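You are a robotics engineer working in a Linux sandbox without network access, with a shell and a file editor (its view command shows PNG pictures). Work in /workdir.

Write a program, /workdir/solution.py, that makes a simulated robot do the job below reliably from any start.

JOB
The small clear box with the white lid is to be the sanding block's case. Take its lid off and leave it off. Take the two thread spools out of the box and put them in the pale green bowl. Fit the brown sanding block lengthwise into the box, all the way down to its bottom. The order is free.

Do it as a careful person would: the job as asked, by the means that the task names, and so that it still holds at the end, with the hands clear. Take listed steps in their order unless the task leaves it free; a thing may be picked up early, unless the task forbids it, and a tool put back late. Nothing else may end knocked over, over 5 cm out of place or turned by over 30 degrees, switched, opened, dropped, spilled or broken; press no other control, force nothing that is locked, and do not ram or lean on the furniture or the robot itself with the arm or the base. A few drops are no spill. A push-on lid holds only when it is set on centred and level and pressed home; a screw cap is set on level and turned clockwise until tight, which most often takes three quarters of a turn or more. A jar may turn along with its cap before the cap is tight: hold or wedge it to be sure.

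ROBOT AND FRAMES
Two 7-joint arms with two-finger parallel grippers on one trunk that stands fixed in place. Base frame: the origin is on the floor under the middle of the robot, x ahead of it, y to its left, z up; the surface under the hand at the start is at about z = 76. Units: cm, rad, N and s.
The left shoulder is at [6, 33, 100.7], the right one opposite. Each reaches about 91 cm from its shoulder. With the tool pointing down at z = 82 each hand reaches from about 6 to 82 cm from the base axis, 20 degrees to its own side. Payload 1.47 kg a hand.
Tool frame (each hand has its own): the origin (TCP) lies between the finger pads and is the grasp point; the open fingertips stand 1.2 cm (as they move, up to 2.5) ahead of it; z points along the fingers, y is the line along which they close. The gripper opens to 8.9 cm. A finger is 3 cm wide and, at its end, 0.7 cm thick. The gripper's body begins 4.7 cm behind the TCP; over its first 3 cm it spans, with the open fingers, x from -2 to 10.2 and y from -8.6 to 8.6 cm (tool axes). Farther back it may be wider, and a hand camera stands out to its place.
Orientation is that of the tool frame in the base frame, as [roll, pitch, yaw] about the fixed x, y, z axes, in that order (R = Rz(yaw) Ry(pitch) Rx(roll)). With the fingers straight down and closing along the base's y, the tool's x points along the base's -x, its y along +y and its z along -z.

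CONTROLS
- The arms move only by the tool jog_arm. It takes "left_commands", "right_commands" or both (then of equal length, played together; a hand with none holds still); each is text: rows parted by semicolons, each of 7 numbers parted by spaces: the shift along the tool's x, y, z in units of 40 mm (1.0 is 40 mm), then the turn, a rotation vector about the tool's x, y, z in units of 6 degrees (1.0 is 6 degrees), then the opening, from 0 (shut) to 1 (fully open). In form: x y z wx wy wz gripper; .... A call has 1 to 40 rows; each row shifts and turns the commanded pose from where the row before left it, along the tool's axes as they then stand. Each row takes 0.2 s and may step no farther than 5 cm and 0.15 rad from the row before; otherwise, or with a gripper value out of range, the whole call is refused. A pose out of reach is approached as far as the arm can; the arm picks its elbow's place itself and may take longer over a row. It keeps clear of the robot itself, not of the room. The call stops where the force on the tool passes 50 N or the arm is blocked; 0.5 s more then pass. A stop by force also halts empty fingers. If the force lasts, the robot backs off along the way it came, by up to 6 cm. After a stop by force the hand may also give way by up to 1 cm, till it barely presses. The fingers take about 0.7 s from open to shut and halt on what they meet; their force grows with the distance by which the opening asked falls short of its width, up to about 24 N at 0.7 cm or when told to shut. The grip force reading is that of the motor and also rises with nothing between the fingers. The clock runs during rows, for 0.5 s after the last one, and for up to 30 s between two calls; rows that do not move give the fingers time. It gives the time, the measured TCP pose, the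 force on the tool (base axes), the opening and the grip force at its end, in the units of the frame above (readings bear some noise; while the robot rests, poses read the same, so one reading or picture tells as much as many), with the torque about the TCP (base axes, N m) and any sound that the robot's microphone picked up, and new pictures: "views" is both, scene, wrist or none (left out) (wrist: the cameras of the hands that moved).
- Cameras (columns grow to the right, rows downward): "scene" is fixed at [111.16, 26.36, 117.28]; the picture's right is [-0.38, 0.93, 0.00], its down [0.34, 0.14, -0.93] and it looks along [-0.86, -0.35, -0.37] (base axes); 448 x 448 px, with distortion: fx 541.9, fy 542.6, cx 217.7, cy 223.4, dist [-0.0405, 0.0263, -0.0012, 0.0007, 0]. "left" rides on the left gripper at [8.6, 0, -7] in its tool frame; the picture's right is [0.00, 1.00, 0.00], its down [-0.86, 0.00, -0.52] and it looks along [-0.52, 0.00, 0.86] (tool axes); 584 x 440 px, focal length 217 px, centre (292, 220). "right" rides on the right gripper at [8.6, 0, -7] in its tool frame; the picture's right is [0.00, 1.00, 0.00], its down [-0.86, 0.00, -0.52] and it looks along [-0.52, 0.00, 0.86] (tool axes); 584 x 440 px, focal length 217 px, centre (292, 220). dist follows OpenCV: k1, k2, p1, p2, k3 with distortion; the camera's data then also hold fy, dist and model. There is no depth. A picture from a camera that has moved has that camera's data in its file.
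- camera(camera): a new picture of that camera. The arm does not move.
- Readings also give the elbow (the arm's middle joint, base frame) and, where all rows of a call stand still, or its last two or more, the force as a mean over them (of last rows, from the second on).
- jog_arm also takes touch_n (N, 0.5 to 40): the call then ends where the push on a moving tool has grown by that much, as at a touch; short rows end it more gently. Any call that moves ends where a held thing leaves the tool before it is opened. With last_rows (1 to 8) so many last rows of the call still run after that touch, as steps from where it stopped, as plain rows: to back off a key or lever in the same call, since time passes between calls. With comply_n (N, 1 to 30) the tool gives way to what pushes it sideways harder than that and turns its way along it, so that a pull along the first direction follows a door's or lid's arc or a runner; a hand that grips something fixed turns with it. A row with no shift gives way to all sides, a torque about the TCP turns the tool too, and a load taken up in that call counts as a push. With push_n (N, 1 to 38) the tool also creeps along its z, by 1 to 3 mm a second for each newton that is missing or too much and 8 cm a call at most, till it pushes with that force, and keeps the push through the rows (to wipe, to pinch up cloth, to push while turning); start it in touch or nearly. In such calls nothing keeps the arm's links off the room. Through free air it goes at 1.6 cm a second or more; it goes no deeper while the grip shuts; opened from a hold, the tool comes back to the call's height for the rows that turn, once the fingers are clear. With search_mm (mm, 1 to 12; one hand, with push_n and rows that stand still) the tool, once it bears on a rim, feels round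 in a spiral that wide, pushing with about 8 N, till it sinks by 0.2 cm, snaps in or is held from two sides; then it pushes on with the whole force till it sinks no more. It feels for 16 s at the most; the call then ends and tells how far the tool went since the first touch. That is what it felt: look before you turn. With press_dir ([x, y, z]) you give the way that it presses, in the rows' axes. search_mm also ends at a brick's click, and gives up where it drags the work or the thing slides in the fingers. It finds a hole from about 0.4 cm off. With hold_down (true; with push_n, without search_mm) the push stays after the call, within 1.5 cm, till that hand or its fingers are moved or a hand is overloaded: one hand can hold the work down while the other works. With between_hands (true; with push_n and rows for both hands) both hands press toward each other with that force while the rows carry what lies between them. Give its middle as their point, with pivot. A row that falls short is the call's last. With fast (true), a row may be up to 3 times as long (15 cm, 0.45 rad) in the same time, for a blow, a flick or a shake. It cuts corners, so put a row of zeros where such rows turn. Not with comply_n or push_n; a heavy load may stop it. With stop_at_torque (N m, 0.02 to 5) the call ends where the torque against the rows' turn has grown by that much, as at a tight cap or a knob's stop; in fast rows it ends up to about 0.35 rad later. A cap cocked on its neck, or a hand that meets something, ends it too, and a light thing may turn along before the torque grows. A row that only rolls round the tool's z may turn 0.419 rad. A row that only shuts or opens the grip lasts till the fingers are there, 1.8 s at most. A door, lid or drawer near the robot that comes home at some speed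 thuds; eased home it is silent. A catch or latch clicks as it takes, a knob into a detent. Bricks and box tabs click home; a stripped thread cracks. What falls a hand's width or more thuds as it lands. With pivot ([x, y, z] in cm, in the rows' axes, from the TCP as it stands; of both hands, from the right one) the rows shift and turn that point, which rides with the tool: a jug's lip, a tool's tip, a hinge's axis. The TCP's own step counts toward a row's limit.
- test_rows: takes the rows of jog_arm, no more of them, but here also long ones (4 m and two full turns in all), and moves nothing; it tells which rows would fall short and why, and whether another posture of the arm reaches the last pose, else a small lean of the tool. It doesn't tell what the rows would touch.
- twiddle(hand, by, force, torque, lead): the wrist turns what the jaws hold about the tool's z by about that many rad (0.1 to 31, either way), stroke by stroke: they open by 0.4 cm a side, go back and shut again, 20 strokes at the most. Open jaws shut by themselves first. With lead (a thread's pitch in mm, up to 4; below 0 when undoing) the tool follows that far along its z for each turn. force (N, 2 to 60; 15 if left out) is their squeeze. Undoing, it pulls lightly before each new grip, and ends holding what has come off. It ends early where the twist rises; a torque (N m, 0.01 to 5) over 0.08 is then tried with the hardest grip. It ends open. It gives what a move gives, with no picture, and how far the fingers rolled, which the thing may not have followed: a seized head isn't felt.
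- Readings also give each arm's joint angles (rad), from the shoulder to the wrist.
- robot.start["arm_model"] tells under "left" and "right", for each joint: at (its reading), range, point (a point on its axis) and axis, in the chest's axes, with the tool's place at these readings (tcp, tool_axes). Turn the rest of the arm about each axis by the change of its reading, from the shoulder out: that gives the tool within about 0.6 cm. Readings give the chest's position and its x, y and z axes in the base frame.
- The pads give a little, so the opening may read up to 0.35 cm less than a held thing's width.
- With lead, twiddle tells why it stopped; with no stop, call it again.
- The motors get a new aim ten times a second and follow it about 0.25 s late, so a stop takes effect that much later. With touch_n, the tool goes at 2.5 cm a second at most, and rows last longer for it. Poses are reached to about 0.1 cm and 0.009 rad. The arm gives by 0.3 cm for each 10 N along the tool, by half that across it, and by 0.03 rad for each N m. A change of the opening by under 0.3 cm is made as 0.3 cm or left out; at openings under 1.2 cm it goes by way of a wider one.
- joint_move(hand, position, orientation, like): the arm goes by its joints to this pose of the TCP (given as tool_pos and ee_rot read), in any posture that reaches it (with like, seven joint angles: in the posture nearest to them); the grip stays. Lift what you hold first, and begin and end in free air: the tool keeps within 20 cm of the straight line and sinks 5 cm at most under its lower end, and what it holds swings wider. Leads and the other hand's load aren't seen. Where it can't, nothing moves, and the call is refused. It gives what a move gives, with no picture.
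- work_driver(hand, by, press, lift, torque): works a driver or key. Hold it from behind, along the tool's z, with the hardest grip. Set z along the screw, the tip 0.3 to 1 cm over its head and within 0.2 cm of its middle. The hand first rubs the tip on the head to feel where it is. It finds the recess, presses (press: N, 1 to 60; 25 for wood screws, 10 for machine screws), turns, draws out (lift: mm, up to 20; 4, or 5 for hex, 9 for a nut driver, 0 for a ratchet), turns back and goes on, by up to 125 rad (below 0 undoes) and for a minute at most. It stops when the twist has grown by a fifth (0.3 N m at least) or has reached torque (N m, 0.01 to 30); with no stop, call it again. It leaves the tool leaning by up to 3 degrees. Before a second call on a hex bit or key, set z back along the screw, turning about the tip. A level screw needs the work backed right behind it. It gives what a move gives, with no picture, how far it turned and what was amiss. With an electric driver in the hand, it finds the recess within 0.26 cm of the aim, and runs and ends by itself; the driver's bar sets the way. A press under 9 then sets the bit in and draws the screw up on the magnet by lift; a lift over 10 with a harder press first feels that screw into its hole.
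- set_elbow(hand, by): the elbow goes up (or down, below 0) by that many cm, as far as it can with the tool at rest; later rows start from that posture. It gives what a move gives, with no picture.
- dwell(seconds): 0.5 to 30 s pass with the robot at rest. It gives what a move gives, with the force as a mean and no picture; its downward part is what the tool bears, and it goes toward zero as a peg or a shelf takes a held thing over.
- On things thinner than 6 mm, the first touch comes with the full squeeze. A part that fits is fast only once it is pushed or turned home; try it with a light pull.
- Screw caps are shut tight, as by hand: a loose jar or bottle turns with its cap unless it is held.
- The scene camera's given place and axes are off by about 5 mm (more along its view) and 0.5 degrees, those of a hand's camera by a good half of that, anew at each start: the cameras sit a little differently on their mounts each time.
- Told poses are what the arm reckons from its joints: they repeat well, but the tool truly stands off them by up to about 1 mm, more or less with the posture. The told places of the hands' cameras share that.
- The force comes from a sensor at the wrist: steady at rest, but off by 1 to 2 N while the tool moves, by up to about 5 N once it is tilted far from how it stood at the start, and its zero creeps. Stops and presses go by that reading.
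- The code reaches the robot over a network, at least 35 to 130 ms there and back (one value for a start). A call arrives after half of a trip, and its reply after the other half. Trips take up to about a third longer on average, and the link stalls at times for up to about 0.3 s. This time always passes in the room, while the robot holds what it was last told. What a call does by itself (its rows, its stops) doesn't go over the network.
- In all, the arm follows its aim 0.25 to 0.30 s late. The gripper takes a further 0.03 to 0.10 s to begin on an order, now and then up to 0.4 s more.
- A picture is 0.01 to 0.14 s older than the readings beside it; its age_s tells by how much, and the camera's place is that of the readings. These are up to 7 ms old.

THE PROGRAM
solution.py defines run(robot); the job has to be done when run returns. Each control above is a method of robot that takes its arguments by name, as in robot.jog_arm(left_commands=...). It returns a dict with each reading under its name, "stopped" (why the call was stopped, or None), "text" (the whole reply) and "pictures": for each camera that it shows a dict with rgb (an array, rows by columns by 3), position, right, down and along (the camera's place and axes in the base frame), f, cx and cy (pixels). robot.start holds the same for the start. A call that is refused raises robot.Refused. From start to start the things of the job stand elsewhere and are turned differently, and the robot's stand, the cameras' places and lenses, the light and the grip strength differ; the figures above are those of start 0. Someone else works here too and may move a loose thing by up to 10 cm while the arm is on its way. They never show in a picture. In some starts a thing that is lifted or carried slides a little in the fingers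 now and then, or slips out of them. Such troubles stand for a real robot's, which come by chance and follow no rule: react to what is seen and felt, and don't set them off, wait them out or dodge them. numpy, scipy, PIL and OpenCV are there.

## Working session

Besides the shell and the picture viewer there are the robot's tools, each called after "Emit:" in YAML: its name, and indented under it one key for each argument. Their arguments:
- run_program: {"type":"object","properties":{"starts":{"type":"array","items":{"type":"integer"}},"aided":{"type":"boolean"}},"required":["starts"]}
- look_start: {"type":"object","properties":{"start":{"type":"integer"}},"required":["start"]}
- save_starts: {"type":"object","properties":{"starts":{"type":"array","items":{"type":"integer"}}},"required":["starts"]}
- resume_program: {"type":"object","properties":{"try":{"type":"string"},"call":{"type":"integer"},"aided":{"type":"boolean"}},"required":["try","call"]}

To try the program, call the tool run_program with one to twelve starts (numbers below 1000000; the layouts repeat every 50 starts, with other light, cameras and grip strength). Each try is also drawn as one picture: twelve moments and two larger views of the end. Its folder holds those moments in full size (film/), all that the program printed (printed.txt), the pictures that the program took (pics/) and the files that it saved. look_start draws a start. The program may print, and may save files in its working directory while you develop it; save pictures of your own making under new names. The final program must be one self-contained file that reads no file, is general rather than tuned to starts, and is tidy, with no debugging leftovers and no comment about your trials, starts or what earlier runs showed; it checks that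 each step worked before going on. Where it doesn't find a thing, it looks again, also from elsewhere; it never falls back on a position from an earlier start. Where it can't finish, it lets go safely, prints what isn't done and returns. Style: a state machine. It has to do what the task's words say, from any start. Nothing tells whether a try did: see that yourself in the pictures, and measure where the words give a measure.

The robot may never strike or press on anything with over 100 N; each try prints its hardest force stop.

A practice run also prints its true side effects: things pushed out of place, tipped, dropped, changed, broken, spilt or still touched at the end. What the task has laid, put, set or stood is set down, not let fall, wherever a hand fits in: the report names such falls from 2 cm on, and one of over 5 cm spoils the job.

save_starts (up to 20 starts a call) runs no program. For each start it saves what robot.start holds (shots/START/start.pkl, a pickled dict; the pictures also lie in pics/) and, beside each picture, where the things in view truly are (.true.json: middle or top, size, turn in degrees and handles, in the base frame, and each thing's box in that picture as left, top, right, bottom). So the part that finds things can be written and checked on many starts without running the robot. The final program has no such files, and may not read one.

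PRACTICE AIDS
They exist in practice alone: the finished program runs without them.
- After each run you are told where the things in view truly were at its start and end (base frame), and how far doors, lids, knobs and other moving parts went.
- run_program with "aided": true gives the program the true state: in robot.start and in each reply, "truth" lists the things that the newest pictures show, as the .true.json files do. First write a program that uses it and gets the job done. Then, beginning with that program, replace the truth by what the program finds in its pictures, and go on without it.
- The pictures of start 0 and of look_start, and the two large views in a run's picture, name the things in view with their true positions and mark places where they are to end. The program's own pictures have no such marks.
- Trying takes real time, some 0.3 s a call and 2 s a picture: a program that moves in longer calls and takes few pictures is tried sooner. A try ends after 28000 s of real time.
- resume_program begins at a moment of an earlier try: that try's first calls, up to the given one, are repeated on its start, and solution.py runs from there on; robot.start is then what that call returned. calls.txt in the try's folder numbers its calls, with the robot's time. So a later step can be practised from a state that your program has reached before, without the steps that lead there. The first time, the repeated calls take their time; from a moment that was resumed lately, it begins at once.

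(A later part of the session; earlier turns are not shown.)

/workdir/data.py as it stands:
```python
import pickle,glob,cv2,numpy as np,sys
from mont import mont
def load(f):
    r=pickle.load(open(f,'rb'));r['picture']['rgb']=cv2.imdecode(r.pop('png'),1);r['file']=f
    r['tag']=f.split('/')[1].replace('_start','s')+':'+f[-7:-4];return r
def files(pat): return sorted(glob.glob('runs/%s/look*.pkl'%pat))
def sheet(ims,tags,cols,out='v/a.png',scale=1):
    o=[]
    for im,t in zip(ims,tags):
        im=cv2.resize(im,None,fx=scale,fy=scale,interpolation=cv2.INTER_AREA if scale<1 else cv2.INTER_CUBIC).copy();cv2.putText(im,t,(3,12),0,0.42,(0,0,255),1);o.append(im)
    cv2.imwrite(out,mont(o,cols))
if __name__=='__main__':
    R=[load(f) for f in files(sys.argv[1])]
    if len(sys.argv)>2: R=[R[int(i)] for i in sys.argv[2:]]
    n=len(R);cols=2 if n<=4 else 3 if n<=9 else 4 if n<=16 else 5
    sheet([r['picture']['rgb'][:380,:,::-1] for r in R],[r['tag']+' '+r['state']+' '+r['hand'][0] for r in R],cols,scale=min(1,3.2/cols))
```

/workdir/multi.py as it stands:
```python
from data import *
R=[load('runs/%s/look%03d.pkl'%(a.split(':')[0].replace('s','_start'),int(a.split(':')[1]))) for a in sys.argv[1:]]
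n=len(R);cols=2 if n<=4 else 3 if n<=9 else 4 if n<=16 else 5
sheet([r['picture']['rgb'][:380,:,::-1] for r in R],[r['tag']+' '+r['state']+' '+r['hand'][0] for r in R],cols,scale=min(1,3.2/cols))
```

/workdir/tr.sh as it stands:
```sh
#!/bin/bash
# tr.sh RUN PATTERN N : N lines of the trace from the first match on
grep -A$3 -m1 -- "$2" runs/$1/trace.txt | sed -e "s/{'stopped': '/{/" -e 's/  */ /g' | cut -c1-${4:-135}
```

Emit:
run_program:
  starts: [31,32,33,34,35,36,37,38]
  aided: true

```text
start 31: the program ran to its end; ended at 383 s after 222 calls; force stops 0; side effects: thread spool on the floor; picture: runs/024_start31/film.png
truly, at the start (base frame, cm): notions box middle [63.0, -15.0, 79.0], turned 0.0 degrees; bead bowl middle [52.5, 23.3, 78.6], turned -67.0 degrees; sanding block middle [67.0, -2.5, 77.5], turned -114.0 degrees; lid middle [63.0, -15.0, 81.9], turned 0.0 degrees; spring clamp middle [74.3, 20.5, 76.5], turned -75.0 degrees; fifth clamp jaw middle [75.5, 21.1, 76.5], turned to -0.0 degrees (shut 0.0, open 34.0)
truly, at the end (base frame, cm): notions box middle [63.0, -14.6, 79.0], turned -1.0 degrees; thread spool middle [54.2, 24.3, 78.5], turned -162.0 degrees; bead bowl middle [52.5, 23.3, 78.6], turned -67.0 degrees; sanding block middle [67.0, -2.5, 77.5], turned -114.0 degrees; lid middle [63.9, -33.7, 77.8], turned -1.0 degrees
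truly, parts that move: fifth clamp jaw turns from 0 (shut) to 34 (open) degrees: -0 at the start, -0 to -0 on the way, -0 at the end; third clamp jaw turns from 0 (shut) to 34 (open) degrees: -0 at the start, -0 to -0 on the way, -0 at the end; second clamp jaw turns from 0 (shut) to 34 (open) degrees: -0 at the start, -0 to -0 on the way, -0 at the end; first clamp jaw turns from 0 (shut) to 34 (open) degrees: -0 at the start, -0 to -0 on the way, -0 at the end; fourth clamp jaw turns from 0 (shut) to 34 (open) degrees: -0 at the start, -0 to -0 on the way, -0 at the end; glue stick slides from 0 (shut) to 60 (open) mm: 0 at the start, 0 to 0 on the way, 0 at the end; glue gun trigger turns from 0 (shut) to 17 (open) degrees: -0 at the start, -0 to -0 on the way, -0 at the end
drop yellow table
PUT_SPOOL: dropped
   n12 108s
drop yellow table
PUT_SPOOL: dropped
   n17 144s
drop yellow box
PUT_SPOOL: dropped
   n22 176s
PICK_SPOOL: the fingers do not get round the yellow spool
drop green box
PUT_SPOOL: dropped
   n39 295s
drop green table
PUT_SPOOL: dropped
   n44 336s
PICK_SPOOL: the fingers do not get round the green spool
DRAG_CLEAR: no hand reaches the green spool
   n47 352s
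PICK_SPOOL: the fingers do not get round the green spool
DRAG_CLEAR: no hand reaches the green spool
   n50 360s
PICK_SPOOL: the fingers do not get round the green spool
DRAG_CLEAR: no hand reaches the green spool
   n53 369s
PICK_SPOOL: the fingers do not get round the green spool
Not done: both spools in the bowl; the block down in the box
looks 56 cpu 13 press []

start 32: the program ran to its end; ended at 414 s after 244 calls; force stops 0; side effects: thread spool is still touched; thread spool was dropped, not set down; thread spool was let fall 8 cm into its place; picture: runs/024_start32/film.png
truly, at the start (base frame, cm): notions box middle [58.0, -10.0, 79.0], turned 0.0 degrees; thread spool middle [55.0, -10.0, 78.5], turned -90.0 degrees; bead bowl middle [48.2, 17.3, 78.6], turned -99.0 degrees; thread spool middle [61.0, -10.0, 78.5], turned -90.0 degrees; sanding block middle [62.4, 9.0, 77.5], turned -98.0 degrees; lid middle [58.0, -10.0, 81.9], turned 0.0 degrees
truly, at the end (base frame, cm): notions box middle [58.2, -10.3, 79.0], turned -1.0 degrees; thread spool middle [48.8, 17.3, 77.8], turned 65.0 degrees; bead bowl middle [48.2, 17.3, 78.6], turned -99.0 degrees; thread spool middle [40.0, -50.6, 102.5], turned 90.0 degrees; sanding block middle [62.4, 9.1, 77.5], turned -98.0 degrees; lid middle [57.7, -29.7, 77.8], turned -1.0 degrees; first clamp jaw middle [70.4, 49.1, 76.5], turned to -0.0 degrees (shut 0.0, open 34.0); spring clamp middle [71.0, 47.8, 76.5], turned 10.0 degrees; spring clamp middle [71.2, 42.9, 76.5], turned -12.0 degrees; second clamp jaw middle [71.2, 44.3, 76.5], turned to -0.0 degrees (shut 0.0, open 34.0); third clamp jaw middle [69.8, 38.4, 76.5], turned to -0.0 degrees (shut 0.0, open 34.0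); spring clamp middle [70.6, 37.3, 76.5], turned 22.0 degrees; fourth clamp jaw middle [71.5, 33.3, 76.5], turned to -0.0 degrees (shut 0.0, open 34.0)
truly, parts that move: first clamp jaw turns from 0 (shut) to 34 (open) degrees: -0 at the start, -0 to -0 on the way, -0 at the end; second clamp jaw turns from 0 (shut) to 34 (open) degrees: -0 at the start, -0 to -0 on the way, -0 at the end; third clamp jaw turns from 0 (shut) to 34 (open) degrees: -0 at the start, -0 to -0 on the way, -0 at the end; fourth clamp jaw turns from 0 (shut) to 34 (open) degrees: -0 at the start, -0 to -0 on the way, -0 at the end; fifth clamp jaw turns from 0 (shut) to 34 (open) degrees: -0 at the start, -0 to -0 on the way, -0 at the end; glue stick slides from 0 (shut) to 60 (open) mm: 0 at the start, 0 to 0 on the way, 0 at the end; glue gun switch slides from 0 (shut) to 6 (open) mm: -0 at the start, -0 to -0 on the way, -0 at the end
drop yellow box
PUT_SPOOL: dropped
   n12 110s
drop yellow box
PUT_SPOOL: dropped
   n17 139s
drop yellow bowl
PUT_SPOOL: dropped
   n22 171s
drop green table
PUT_SPOOL: dropped
   n27 206s
drop green box
PUT_SPOOL: dropped
   n32 244s
PICK_SPOOL: the fingers do not get round the green spool
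PICK_SPOOL: the right fingers stopped at 1.6 cm
   n39 295s
PICK_SPOOL: the fingers do not get round the green spool
DRAG_CLEAR: the fingers do not feel the green spool
   n48 335s
PICK_SPOOL: the fingers do not get round the green spool
DRAG_CLEAR: the fingers do not feel the green spool
   n57 372s
PICK_SPOOL: the fingers do not get round the green spool
DRAG_CLEAR: the fingers do not feel the green spool
Not done: both spools in the bowl; the block down in the box
looks 66 cpu 14 press []

start 33: the program ran to its end; ended at 383 s after 245 calls; force stops 0; side effects: thread spool is still touched; picture: runs/024_start33/film.png
truly, at the start (base frame, cm): notions box middle [58.0, -5.0, 79.0], turned 0.0 degrees; thread spool middle [55.0, -5.0, 78.5], turned -90.0 degrees; bead bowl middle [48.5, 30.4, 78.6], turned -25.0 degrees; thread spool middle [61.0, -5.0, 78.5], turned -90.0 degrees; sanding block middle [65.3, 7.9, 77.5], turned -63.0 degrees; lid middle [58.0, -5.0, 81.9], turned 0.0 degrees; spring clamp middle [69.3, 30.5, 76.5], turned -75.0 degrees; fifth clamp jaw middle [70.5, 31.1, 76.5], turned to -0.0 degrees (shut 0.0, open 34.0); spring clamp middle [71.3, 37.0, 76.5], turned -24.0 degrees
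truly, at the end (base frame, cm): notions box middle [58.1, -5.0, 79.0], turned -1.0 degrees; thread spool middle [39.9, 47.9, 102.7], turned -90.0 degrees; bead bowl middle [48.5, 30.4, 78.6], turned -25.0 degrees; thread spool middle [59.1, -3.1, 78.5], turned -93.0 degrees; sanding block middle [65.3, 7.9, 77.5], turned -63.0 degrees; lid middle [57.9, -23.9, 77.8], turned 0.0 degrees; third clamp jaw middle [69.8, 43.4, 76.5], turned to -0.0 degrees (shut 0.0, open 34.0); first clamp jaw middle [70.4, 54.1, 76.5], turned to -0.0 degrees (shut 0.0, open 34.0); spring clamp middle [71.0, 52.8, 76.5], turned 10.0 degrees; spring clamp middle [71.2, 47.9, 76.5], turned -12.0 degrees; second clamp jaw middle [71.2, 49.3, 76.5], turned to -0.0 degrees (shut 0.0, open 34.0); spring clamp middle [70.6, 42.3, 76.5], turned 22.0 degrees; sponge middle [71.0, -62.5, 77.6]; spring clamp middle [71.3, 37.0, 76.5], turned -24.0 degrees; fourth clamp jaw middle [71.5, 38.3, 76.5], turned to -0.0 degrees (shut 0.0, open 34.0); spring clamp middle [69.3, 30.5, 76.5], turned -75.0 degrees
truly, parts that move: fifth clamp jaw turns from 0 (shut) to 34 (open) degrees: -0 at the start, -0 to -0 on the way, -0 at the end; third clamp jaw turns from 0 (shut) to 34 (open) degrees: -0 at the start, -0 to -0 on the way, -0 at the end; first clamp jaw turns from 0 (shut) to 34 (open) degrees: -0 at the start, -0 to -0 on the way, -0 at the end; second clamp jaw turns from 0 (shut) to 34 (open) degrees: -0 at the start, -0 to -0 on the way, -0 at the end; fourth clamp jaw turns from 0 (shut) to 34 (open) degrees: -0 at the start, -0 to -0 on the way, -0 at the end; glue stick slides from 0 (shut) to 60 (open) mm: 0 at the start, 0 to 0 on the way, 0 at the end; glue gun switch slides from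 0 (shut) to 6 (open) mm: -0 at the start, -0 to -0 on the way, -0 at the end
drop yellow box
PUT_SPOOL: dropped
   n12 112s
drop yellow table
PUT_SPOOL: dropped
   n17 143s
PICK_SPOOL: the left fingers stopped at 1.6 cm
   n22 166s
PICK_SPOOL: the left fingers stopped at 1.6 cm
   n27 193s
PICK_SPOOL: the left hand fell short of its goal
   n33 216s
PICK_SPOOL: the left hand fell short of its goal
   n39 236s
PICK_SPOOL: the left hand fell short of its goal
   n45 258s
PICK_SPOOL: the left hand fell short of its goal
   n51 278s
PICK_SPOOL: the left hand fell short of its goal
   n57 297s
PICK_SPOOL: the left hand fell short of its goal
   n63 317s
PICK_SPOOL: the left hand fell short of its goal
   n69 338s
PICK_SPOOL: the left hand fell short of its goal
   n75 358s
PICK_SPOOL: the left hand fell short of its goal
Not done: both spools in the bowl; the block down in the box
looks 81 cpu 17 press []

start 34: the program ran to its end; ended at 591 s after 341 calls; force stops 0; side effects: thread spool was dropped, not set down; thread spool was dropped, not set down; thread spool was let fall 8 cm into its place; thread spool was let fall 7 cm into its place; picture: runs/024_start34/film.png
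truly, at the start (base frame, cm): notions box middle [53.0, -5.0, 79.0], turned 0.0 degrees; thread spool middle [50.0, -5.0, 78.5], turned -90.0 degrees; bead bowl middle [51.0, 32.1, 78.6], turned -145.0 degrees; thread spool middle [56.0, -5.0, 78.5], turned -90.0 degrees; sanding block middle [67.3, 16.8, 77.5], turned 102.0 degrees; lid middle [53.0, -5.0, 81.9], turned 0.0 degrees; glue stick middle [72.3, -24.9, 77.4], slid to 0.0 (shut 0.0, open 6.0); spring clamp middle [64.3, 30.5, 76.5], turned -75.0 degrees; fifth clamp jaw middle [65.5, 31.2, 76.5], turned to -0.0 degrees (shut 0.0, open 34.0); spring clamp middle [66.3, 37.0, 76.5], turned -24.0 degrees; fourth clamp jaw middle [66.5, 38.3, 76.5], turned to -0.0 degrees (shut 0.0, open 34.0); third clamp jaw middle [64.8, 43.4, 76.5], turned to -0.0 degrees (shut 0.0, open 34.0)
truly, at the end (base frame, cm): notions box middle [51.7, -4.9, 79.0], turned -4.0 degrees; thread spool middle [55.4, -6.0, 77.8], turned -153.0 degrees; bead bowl middle [51.0, 32.1, 78.6], turned -145.0 degrees; thread spool middle [52.7, -5.9, 77.8], turned -156.0 degrees; sanding block middle [67.3, 16.8, 77.5], turned 102.0 degrees; lid middle [52.2, -23.4, 77.8], turned 0.0 degrees; sponge middle [66.0, -62.5, 77.6]; fourth clamp jaw middle [66.5, 38.3, 76.5], turned to -0.0 degrees (shut 0.0, open 34.0); spring clamp middle [66.3, 37.0, 76.5], turned -24.0 degrees; spring clamp middle [64.3, 30.5, 76.5], turned -75.0 degrees; fifth clamp jaw middle [65.5, 31.2, 76.5], turned to -0.0 degrees (shut 0.0, open 34.0)
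truly, parts that move: glue stick slides from 0 (shut) to 60 (open) mm: 0 at the start, 0 to 0 on the way, 0 at the end; fifth clamp jaw turns from 0 (shut) to 34 (open) degrees: -0 at the start, -0 to -0 on the way, -0 at the end; fourth clamp jaw turns from 0 (shut) to 34 (open) degrees: -0 at the start, -0 to -0 on the way, -0 at the end; third clamp jaw turns from 0 (shut) to 34 (open) degrees: -0 at the start, -0 to -0 on the way, -0 at the end; first clamp jaw turns from 0 (shut) to 34 (open) degrees: -0 at the start, -0 to -0 on the way, -0 at the end; second clamp jaw turns from 0 (shut) to 34 (open) degrees: -0 at the start, -0 to -0 on the way, -0 at the end
drop yellow box
PUT_SPOOL: dropped
   n12 104s
drop yellow box
PUT_SPOOL: dropped
   n19 142s
PICK_SPOOL: the fingers do not get round the yellow spool
PICK_SPOOL: the fingers do not get round the yellow spool
PICK_SPOOL: the fingers do not get round the yellow spool
PICK_SPOOL: the fingers do not get round the yellow spool
PICK_SPOOL: the fingers do not get round the yellow spool
PICK_SPOOL: the fingers do not get round the yellow spool
PICK_SPOOL: the fingers do not get round the yellow spool
PICK_SPOOL: the fingers do not get round the yellow spool
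PICK_SPOOL: the fingers do not get round the yellow spool
PICK_SPOOL: the fingers do not get round the yellow spool
PICK_SPOOL: the fingers do not get round the yellow spool
Not done: both spools in the bowl; the block down in the box
looks 72 cpu 10 press []

start 35: the program ran to its end; ended at 469 s after 274 calls; force stops 0; side effects: none; picture: runs/024_start35/film.png
truly, at the start (base frame, cm): notions box middle [63.0, -10.0, 79.0], turned 0.0 degrees; bead bowl middle [57.4, 7.9, 78.6], turned -142.0 degrees; sanding block middle [71.0, 9.9, 77.5], turned 83.0 degrees; lid middle [63.0, -10.0, 81.9], turned 0.0 degrees; glue stick middle [82.3, -29.9, 77.4], slid to 0.0 (shut 0.0, open 6.0); spring clamp middle [74.3, 25.5, 76.5], turned -75.0 degrees; fifth clamp jaw middle [75.5, 26.1, 76.5], turned to -0.0 degrees (shut 0.0, open 34.0)
truly, at the end (base frame, cm): notions box middle [62.8, -10.6, 79.0], turned 0.0 degrees; thread spool middle [58.3, 7.6, 77.8], turned -121.0 degrees; bead bowl middle [58.2, 8.7, 78.6], turned -139.0 degrees; thread spool middle [58.4, 10.5, 77.8], turned -98.0 degrees; sanding block middle [71.0, 9.9, 77.5], turned 83.0 degrees; lid middle [63.8, -29.7, 77.8], turned 0.0 degrees
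truly, parts that move: glue stick slides from 0 (shut) to 60 (open) mm: 0 at the start, 0 to 0 on the way, 0 at the end; fifth clamp jaw turns from 0 (shut) to 34 (open) degrees: -0 at the start, -0 to -0 on the way, -0 at the end; first clamp jaw turns from 0 (shut) to 34 (open) degrees: -0 at the start, -0 to -0 on the way, -0 at the end; third clamp jaw turns from 0 (shut) to 34 (open) degrees: -0 at the start, -0 to -0 on the way, -0 at the end; fourth clamp jaw turns from 0 (shut) to 34 (open) degrees: -0 at the start, -0 to -0 on the way, -0 at the end; second clamp jaw turns from 0 (shut) to 34 (open) degrees: -0 at the start, -0 to -0 on the way, -0 at the end; glue gun trigger turns from 0 (shut) to 17 (open) degrees: -0 at the start, -0 to -0 on the way, -0 at the end; glue gun switch slides from 0 (shut) to 6 (open) mm: -0 at the start, -0 to -0 on the way, -0 at the end
PUT_SPOOL: the right hand fell short of its goal
aside yellow direct
drop yellow box
PUT_SPOOL: dropped
   n16 150s
drop yellow box
PUT_SPOOL: dropped
   n21 184s
PICK_SPOOL: the left fingers stopped at 1.6 cm
   n26 208s
drop green box
PUT_SPOOL: dropped
   n35 274s
PICK_SPOOL: the fingers do not get round the green spool
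drop green table
PUT_SPOOL: dropped
   n42 331s
drop green box
PUT_SPOOL: dropped
   n47 371s
Not done: the block down in the box
looks 62 cpu 13 press []

start 36: the program ran to its end; ended at 383 s after 235 calls; force stops 0; side effects: thread spool is still touched; picture: runs/024_start36/film.png
truly, at the start (base frame, cm): notions box middle [53.0, -15.0, 79.0], turned 0.0 degrees; thread spool middle [50.0, -15.0, 78.5], turned -90.0 degrees; bead bowl middle [46.3, 19.8, 78.6], turned 176.0 degrees; thread spool middle [56.0, -15.0, 78.5], turned -90.0 degrees; sanding block middle [48.5, -1.6, 77.5], turned 141.0 degrees; lid middle [53.0, -15.0, 81.9], turned 0.0 degrees; spring clamp middle [64.3, 20.5, 76.5], turned -75.0 degrees; glue stick middle [72.3, -34.9, 77.4], slid to 0.0 (shut 0.0, open 6.0); fifth clamp jaw middle [65.5, 21.2, 76.5], turned to -0.0 degrees (shut 0.0, open 34.0)
truly, at the end (base frame, cm): notions box middle [53.0, -15.1, 79.0], turned 0.0 degrees; thread spool middle [39.9, 50.6, 102.1], turned -90.0 degrees; bead bowl middle [46.3, 19.8, 78.6], turned 176.0 degrees; thread spool middle [56.0, -15.1, 78.5], turned -90.0 degrees; sanding block middle [48.5, -1.6, 77.5], turned 141.0 degrees; lid middle [52.0, -33.6, 77.8], turned -1.0 degrees; first clamp jaw middle [65.4, 44.1, 76.5], turned to -0.0 degrees (shut 0.0, open 34.0); spring clamp middle [66.0, 42.8, 76.5], turned 10.0 degrees; second clamp jaw middle [66.2, 39.3, 76.5], turned to -0.0 degrees (shut 0.0, open 34.0); spring clamp middle [66.2, 37.9, 76.5], turned -12.0 degrees; third clamp jaw middle [64.8, 33.4, 76.5], turned to -0.0 degrees (shut 0.0, open 34.0); spring clamp middle [65.6, 32.3, 76.5], turned 22.0 degrees; wire wreath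 ring middle [73.0, 58.0, 76.7], turned -78.0 degrees; fourth clamp jaw middle [66.5, 28.3, 76.5], turned to -0.0 degrees (shut 0.0, open 34.0); spring clamp middle [66.3, 27.0, 76.5], turned -24.0 degrees
truly, parts that move: glue stick slides from 0 (shut) to 60 (open) mm: 0 at the start, 0 to 0 on the way, 0 at the end; fifth clamp jaw turns from 0 (shut) to 34 (open) degrees: -0 at the start, -0 to -0 on the way, -0 at the end; first clamp jaw turns from 0 (shut) to 34 (open) degrees: -0 at the start, -0 to -0 on the way, -0 at the end; second clamp jaw turns from 0 (shut) to 34 (open) degrees: -0 at the start, -0 to -0 on the way, -0 at the end; third clamp jaw turns from 0 (shut) to 34 (open) degrees: -0 at the start, -0 to -0 on the way, -0 at the end; fourth clamp jaw turns from 0 (shut) to 34 (open) degrees: -0 at the start, -0 to -0 on the way, -0 at the end
drop yellow table
PUT_SPOOL: dropped
   n12 107s
drop yellow table
PUT_SPOOL: dropped
   n17 137s
PICK_SPOOL: the left fingers stopped at 1.6 cm
   n22 158s
PICK_SPOOL: the fingers do not get round the yellow spool
DRAG_CLEAR: the fingers do not feel the yellow spool
   n31 208s
PICK_SPOOL: the fingers do not get round the yellow spool
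DRAG_CLEAR: the fingers do not feel the yellow spool
   n40 254s
PICK_SPOOL: the fingers do not get round the yellow spool
DRAG_CLEAR: the fingers do not feel the yellow spool
   n49 289s
PICK_SPOOL: the fingers do not get round the yellow spool
DRAG_CLEAR: the fingers do not feel the yellow spool
   n58 333s
PICK_SPOOL: the fingers do not get round the yellow spool
DRAG_CLEAR: the fingers do not feel the yellow spool
Not done: both spools in the bowl; the block down in the box
looks 67 cpu 13 press []

start 37: the program ran to its end; ended at 383 s after 221 calls; force stops 0; side effects: thread spool was dropped, not set down; thread spool was let fall 7 cm into its place; picture: runs/024_start37/film.png
truly, at the start (base frame, cm): notions box middle [58.0, -10.0, 79.0], turned 0.0 degrees; thread spool middle [55.0, -10.0, 78.5], turned -90.0 degrees; bead bowl middle [68.0, 10.6, 78.6], turned 23.0 degrees; thread spool middle [61.0, -10.0, 78.5], turned -90.0 degrees; sanding block middle [58.0, 30.3, 77.5], turned -108.0 degrees; lid middle [58.0, -10.0, 81.9], turned 0.0 degrees; spring clamp middle [69.3, 25.5, 76.5], turned -75.0 degrees; fifth clamp jaw middle [70.5, 26.1, 76.5], turned to -0.0 degrees (shut 0.0, open 34.0); spring clamp middle [71.3, 32.0, 76.5], turned -24.0 degrees; fourth clamp jaw middle [71.5, 33.3, 76.5], turned to -0.0 degrees (shut 0.0, open 34.0); spring clamp middle [70.6, 37.3, 76.5], turned 22.0 degrees; third clamp jaw middle [69.8, 38.4, 76.5], turned to -0.0 degrees (shut 0.0, open 34.0); glue stick middle [77.3, -29.9, 77.4], slid to 0.0 (shut 0.0, open 6.0)
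truly, at the end (base frame, cm): notions box middle [58.2, -10.2, 79.0], turned -1.0 degrees; thread spool middle [66.8, 11.0, 77.8], turned 163.0 degrees; bead bowl middle [68.6, 10.5, 78.6], turned 25.0 degrees; thread spool middle [69.7, 10.0, 77.8], turned 71.0 degrees; sanding block middle [58.0, 30.3, 77.5], turned -108.0 degrees; lid middle [58.0, -27.3, 77.8], turned 0.0 degrees; first clamp jaw middle [70.4, 49.1, 76.5], turned to -0.0 degrees (shut 0.0, open 34.0); spring clamp middle [71.0, 47.8, 76.5], turned 10.0 degrees; spring clamp middle [71.2, 42.9, 76.5], turned -12.0 degrees; second clamp jaw middle [71.2, 44.3, 76.5], turned to -0.0 degrees (shut 0.0, open 34.0); third clamp jaw middle [69.8, 38.4, 76.5], turned to -0.0 degrees (shut 0.0, open 34.0); spring clamp middle [70.6, 37.3, 76.5], turned 22.0 degrees; fourth clamp jaw middle [71.5, 33.3, 76.5], turned to -0.0 degrees (shut 0.0, open 34.0)
truly, parts that move: fifth clamp jaw turns from 0 (shut) to 34 (open) degrees: -0 at the start, -0 to -0 on the way, -0 at the end; fourth clamp jaw turns from 0 (shut) to 34 (open) degrees: -0 at the start, -0 to -0 on the way, -0 at the end; third clamp jaw turns from 0 (shut) to 34 (open) degrees: -0 at the start, -0 to -0 on the way, -0 at the end; glue stick slides from 0 (shut) to 60 (open) mm: 0 at the start, 0 to 0 on the way, 0 at the end; first clamp jaw turns from 0 (shut) to 34 (open) degrees: -0 at the start, -0 to -0 on the way, -0 at the end; second clamp jaw turns from 0 (shut) to 34 (open) degrees: -0 at the start, -0 to -0 on the way, -0 at the end
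drop yellow table
PUT_SPOOL: dropped
   n12 104s
drop yellow table
PUT_SPOOL: dropped
   n17 140s
drop yellow bowl
PUT_SPOOL: dropped
   n22 182s
drop green table
PUT_SPOOL: dropped
   n27 219s
PUT_SPOOL: the left hand fell short of its goal
aside green direct
drop green box
PUT_SPOOL: dropped
   n36 283s
Not done: the block down in the box
looks 51 cpu 10 press []

start 38: the program ran to its end; ended at 330 s after 228 calls; force stops 0; side effects: thread spool on the floor; thread spool was dropped, not set down; picture: runs/024_start38/film.png
truly, at the start (base frame, cm): notions box middle [63.0, -10.0, 79.0], turned 0.0 degrees; thread spool middle [60.0, -10.0, 78.5], turned -90.0 degrees; bead bowl middle [63.3, 30.6, 78.6], turned 29.0 degrees; thread spool middle [66.0, -10.0, 78.5], turned -90.0 degrees; sanding block middle [57.0, 7.2, 77.5], turned 138.0 degrees; lid middle [63.0, -10.0, 81.9], turned 0.0 degrees; spring clamp middle [74.3, 25.5, 76.5], turned -75.0 degrees; fifth clamp jaw middle [75.5, 26.1, 76.5], turned to -0.0 degrees (shut 0.0, open 34.0); spring clamp middle [76.3, 32.0, 76.5], turned -24.0 degrees; fourth clamp jaw middle [76.5, 33.3, 76.5], turned to -0.0 degrees (shut 0.0, open 34.0); spring clamp middle [75.6, 37.3, 76.5], turned 22.0 degrees
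truly, at the end (base frame, cm): notions box middle [63.2, -10.2, 79.0], turned 1.0 degrees; thread spool middle [-36.7, -72.5, 1.4], turned 140.0 degrees; bead bowl middle [63.3, 30.6, 78.6], turned 29.0 degrees; thread spool middle [66.2, -10.1, 78.5], turned -89.0 degrees; sanding block middle [57.0, 7.2, 77.5], turned 136.0 degrees; lid middle [64.1, -26.6, 77.8], turned 2.0 degrees; first clamp jaw middle [75.4, 49.1, 76.5], turned to -0.0 degrees (shut 0.0, open 34.0); spring clamp middle [76.0, 47.8, 76.5], turned 10.0 degrees
truly, parts that move: fifth clamp jaw turns from 0 (shut) to 34 (open) degrees: -0 at the start, -0 to -0 on the way, -0 at the end; fourth clamp jaw turns from 0 (shut) to 34 (open) degrees: -0 at the start, -0 to -0 on the way, -0 at the end; first clamp jaw turns from 0 (shut) to 34 (open) degrees: -0 at the start, -0 to -0 on the way, -0 at the end; third clamp jaw turns from 0 (shut) to 34 (open) degrees: -0 at the start, -0 to -0 on the way, -0 at the end; second clamp jaw turns from 0 (shut) to 34 (open) degrees: -0 at the start, -0 to -0 on the way, -0 at the end; glue stick slides from 0 (shut) to 60 (open) mm: 0 at the start, 0 to 0 on the way, 0 at the end
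PARK_LID: the right hand lost what it held
   n8 66s
moved 15.9 see n9 CHECK_LID lid: 64.1 -26.4 78.7 y3 l-0 s0 | ([64.1, -26.6, 77.8], 2.0, 0)
drop yellow table
PUT_SPOOL: dropped
   n13 108s
PICK_SPOOL: the left fingers stopped at 1.9 cm
   n18 131s
PICK_SPOOL: the left fingers stopped at 1.9 cm
   n23 156s
PICK_SPOOL: the left fingers stopped at 1.6 cm
   n31 195s
PICK_SPOOL: the left hand fell short of its goal
   n39 220s
PICK_SPOOL: the left hand fell short of its goal
   n47 240s
PICK_SPOOL: the left hand fell short of its goal
   n55 260s
PICK_SPOOL: the left hand fell short of its goal
   n63 282s
PICK_SPOOL: the left hand fell short of its goal
   n71 302s
PICK_SPOOL: the fingers do not get round the yellow spool
DRAG_CLEAR: no hand reaches the yellow spool
   n75 317s
PICK_SPOOL: the fingers do not get round the yellow spool
Not done: both spools in the bowl; the block down in the box
looks 78 cpu 16 press []
```

```bash
cd /workdir && grep -h -B3 -m2 "out of reach" runs/024_start35/trace.txt runs/024_start37/trace.txt | sed -e 's/  */ /g' -e 's/hand out of reach, approached as far as the arm can//' | cut -c1-190; echo; grep -h "PUT_SPOOL" runs/024_start35/trace.txt runs/024_start37/trace.txt | grep -v see | head -20; echo; ./tr.sh 024_start34 'PICK_SPOOL.* n22' 30 110; python multi.py 024s34:21 024s34:22 024s34:24 024s34:30 024s31:24 024s32:34
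```

```text
 102.7 r [59.94 -9.98 86.59] -89 -0 -0 F [0.2, -0.5, -0.5] gap 2.75 
 103.7 r [59.93 -9.96 88.23] -89 -0 -0 F [-0.1, -0.3, -0.3] gap 2.75 
PUT_SPOOL 104s n12 right [ 60. -10. 81.] -90 0 0 4.1 3.3
 105.7 r [64.11 -2.9 88.1 ] -86 16 -7 F [-0.1, -0.4, -0.5] gap 2.75 {'right ': 'row 4 (row 4: the arm is stretched; short by 2.8 cm and 0.105 rad)'}
--
 242.6 l [66.34 -1.67 86.51] 45 15 -0 F [0.2, 0.1, 0.1] gap 2.72 
 243.4 l [66.29 -1.69 87.55] 45 15 0 F [0.1, -0.2, 0.0] gap 2.72 
PUT_SPOOL 243s n32 left [67.77 -0.33 79.15] 45 15 0 4.4 -2.3
 244.6 l [62.87 -6.13 87.25] 53 11 6 F [0.5, 0.3, 0.3] gap 2.72 {'left ': 'row 2 (row 2: the arm is stretched; short by 0.7 cm and 0.017 rad)'}

PUT_SPOOL 104s n12 right [ 60. -10.  81.] -90 0 0 4.1 3.3
PUT_SPOOL 144s n16 left [50.1 -2.  80.6] 0 0 0 4.1 0.0
PUT_SPOOL 176s n21 right [ 59.9 -10.7  81. ] -90 0 0 4.1 3.9
PUT_SPOOL 237s n31 right [ 61.35 -11.25  79.12] -69 0 0 5.2 13.0
PUT_SPOOL 268s n35 right [ 66.31 -10.5   81.  ] 45 0 0 4.1 6.9
PUT_SPOOL 325s n42 right [ 64.9  -11.    79.12] 82 0 0 5.9 5.1
PUT_SPOOL 366s n47 right [63.35 -0.03 79.03] 84 15 0 5.9 0.1
PUT_SPOOL 403s n52 right [ 61.1  -10.3   79.12] -87 0 0 5.2 3.4
PUT_SPOOL 97s n12 left [ 55. -10.  81.] 0 0 0 4.1 3.3
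PUT_SPOOL 134s n17 right [73.01 -1.1  79.03] 27 15 0 5.9 -1.4
PUT_SPOOL 176s n22 right [75.73 -2.3  79.25] 17 30 0 5.9 -0.4
PUT_SPOOL 213s n27 left [ 60.76 -10.    80.98] 0 10 0 4.1 3.9
PUT_SPOOL 243s n32 left [67.77 -0.33 79.15] 45 15 0 4.4 -2.3
PUT_SPOOL 277s n36 left [60.    0.   78.72] -89 0 0 5.9 -1.7
PUT_SPOOL 305s n41 left [ 61.28 -10.41  79.25] -47 0 0 3.6999999999999997 14.8

PICK_SPOOL 151s n22
DRAG_CLEAR 151s n22
 152.7 l [40.07 32.1 95.97] -0 22 -0 F [-0.3, 0.2, -0.4] gap 0.0 
 156.1 l [57.48 -5.89 88.57] -1 -0 -0 F [-0.2, -0.1, -0.5] gap 0.0 
 159.1 l [57.57 -5.75 82.85] -1 -0 -0 F [-0.2, -0.3, -0.1] gap 0.0 4 
 162.5 l [57.66 -5.71 81.04] -1 -0 -0 F [0.0, -0.2, 0.8] gap 0.0 3 {stopped in row 14 (left hand): the force o
 165.1 l [55.72 -5.76 81.04] -1 -0 -0 F [1.5, -0.3, 4.0] gap 0.0 
 167.1 l [55.53 -5.75 87.24] -1 0 -0 F [-0.3, 0.1, -0.6] gap 0.0 
 168.5 l [55.53 -5.75 87.24] -1 0 -0 F [-0.3, 0.2, -0.5] gap 1.0 
 169.5 l [55.54 -5.77 89.01] -1 0 -0 F [-0.2, 0.3, -0.4] gap 1.0 
 170.9 l [44.99 -5.78 95.97] 0 22 -0 F [-0.4, 0.1, -0.1] gap 1.0 
 see n22 yellow 56.7 -5.7 77.8 y-57 l90 s0 90
CHECK_SPOOLS 171s n23
 174.6 l [40.2 32.01 96.25] 0 22 0 F [-0.4, 0.3, -0.2] gap 1.0 
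 see n23 CHECK_SPOOLS bowl: 51.1 32.1 76.0 y0 l0 s0 | ([51.0, 32.1, 78.6], -145.0, 0)
PICK_SPOOL 175s n24
DRAG_CLEAR 175s n24
 177.0 l [40.19 32.01 96.22] 0 22 0 F [-0.3, 0.0, -0.4] gap 0.0 
 180.0 l [56.24 -5.91 88.72] -1 0 0 F [-0.2, 0.0, 0.1] gap 0.0 
 183.0 l [56.33 -5.74 82.81] -1 0 0 F [-0.1, 0.1, -0.4] gap 0.0 4 
 186.4 l [56.35 -5.8 81.05] -1 0 0 F [-0.1, 0.1, 0.6] gap 0.0 3 {stopped in row 14 (left hand): the force on t
 189.0 l [54.63 -6.44 81.05] -1 0 0 F [1.5, 0.6, 4.0] gap 0.0 
 191.0 l [54.41 -6.44 87.29] -1 0 -0 F [-0.1, 0.3, -0.4] gap 0.0 
 192.4 l [54.41 -6.45 87.31] -1 0 -0 F [0.0, 0.2, -0.6] gap 1.0 
 193.4 l [54.49 -6.38 89.04] -1 0 -0 F [-0.2, 0.0, -0.3] gap 1.0 
 194.8 l [43.8 -6.42 95.99] 0 22 -0 F [-0.3, 0.1, 0.1] gap 1.0 
 see n24 yellow 55.3 -6.1 77.8 y-57 l90 s0 90
CHECK_SPOOLS 195s n25
 198.7 l [40.32 31.98 96.02] -0 22 0 F [-0.2, 0.3, -0.3] gap 1.0 
 see n25 CHECK_SPOOLS bowl: 51.0 32.1 76.0 y0 l0 s0 | ([51.0, 32.1, 78.6], -145.0, 0)
PICK_SPOOL 199s n26
```

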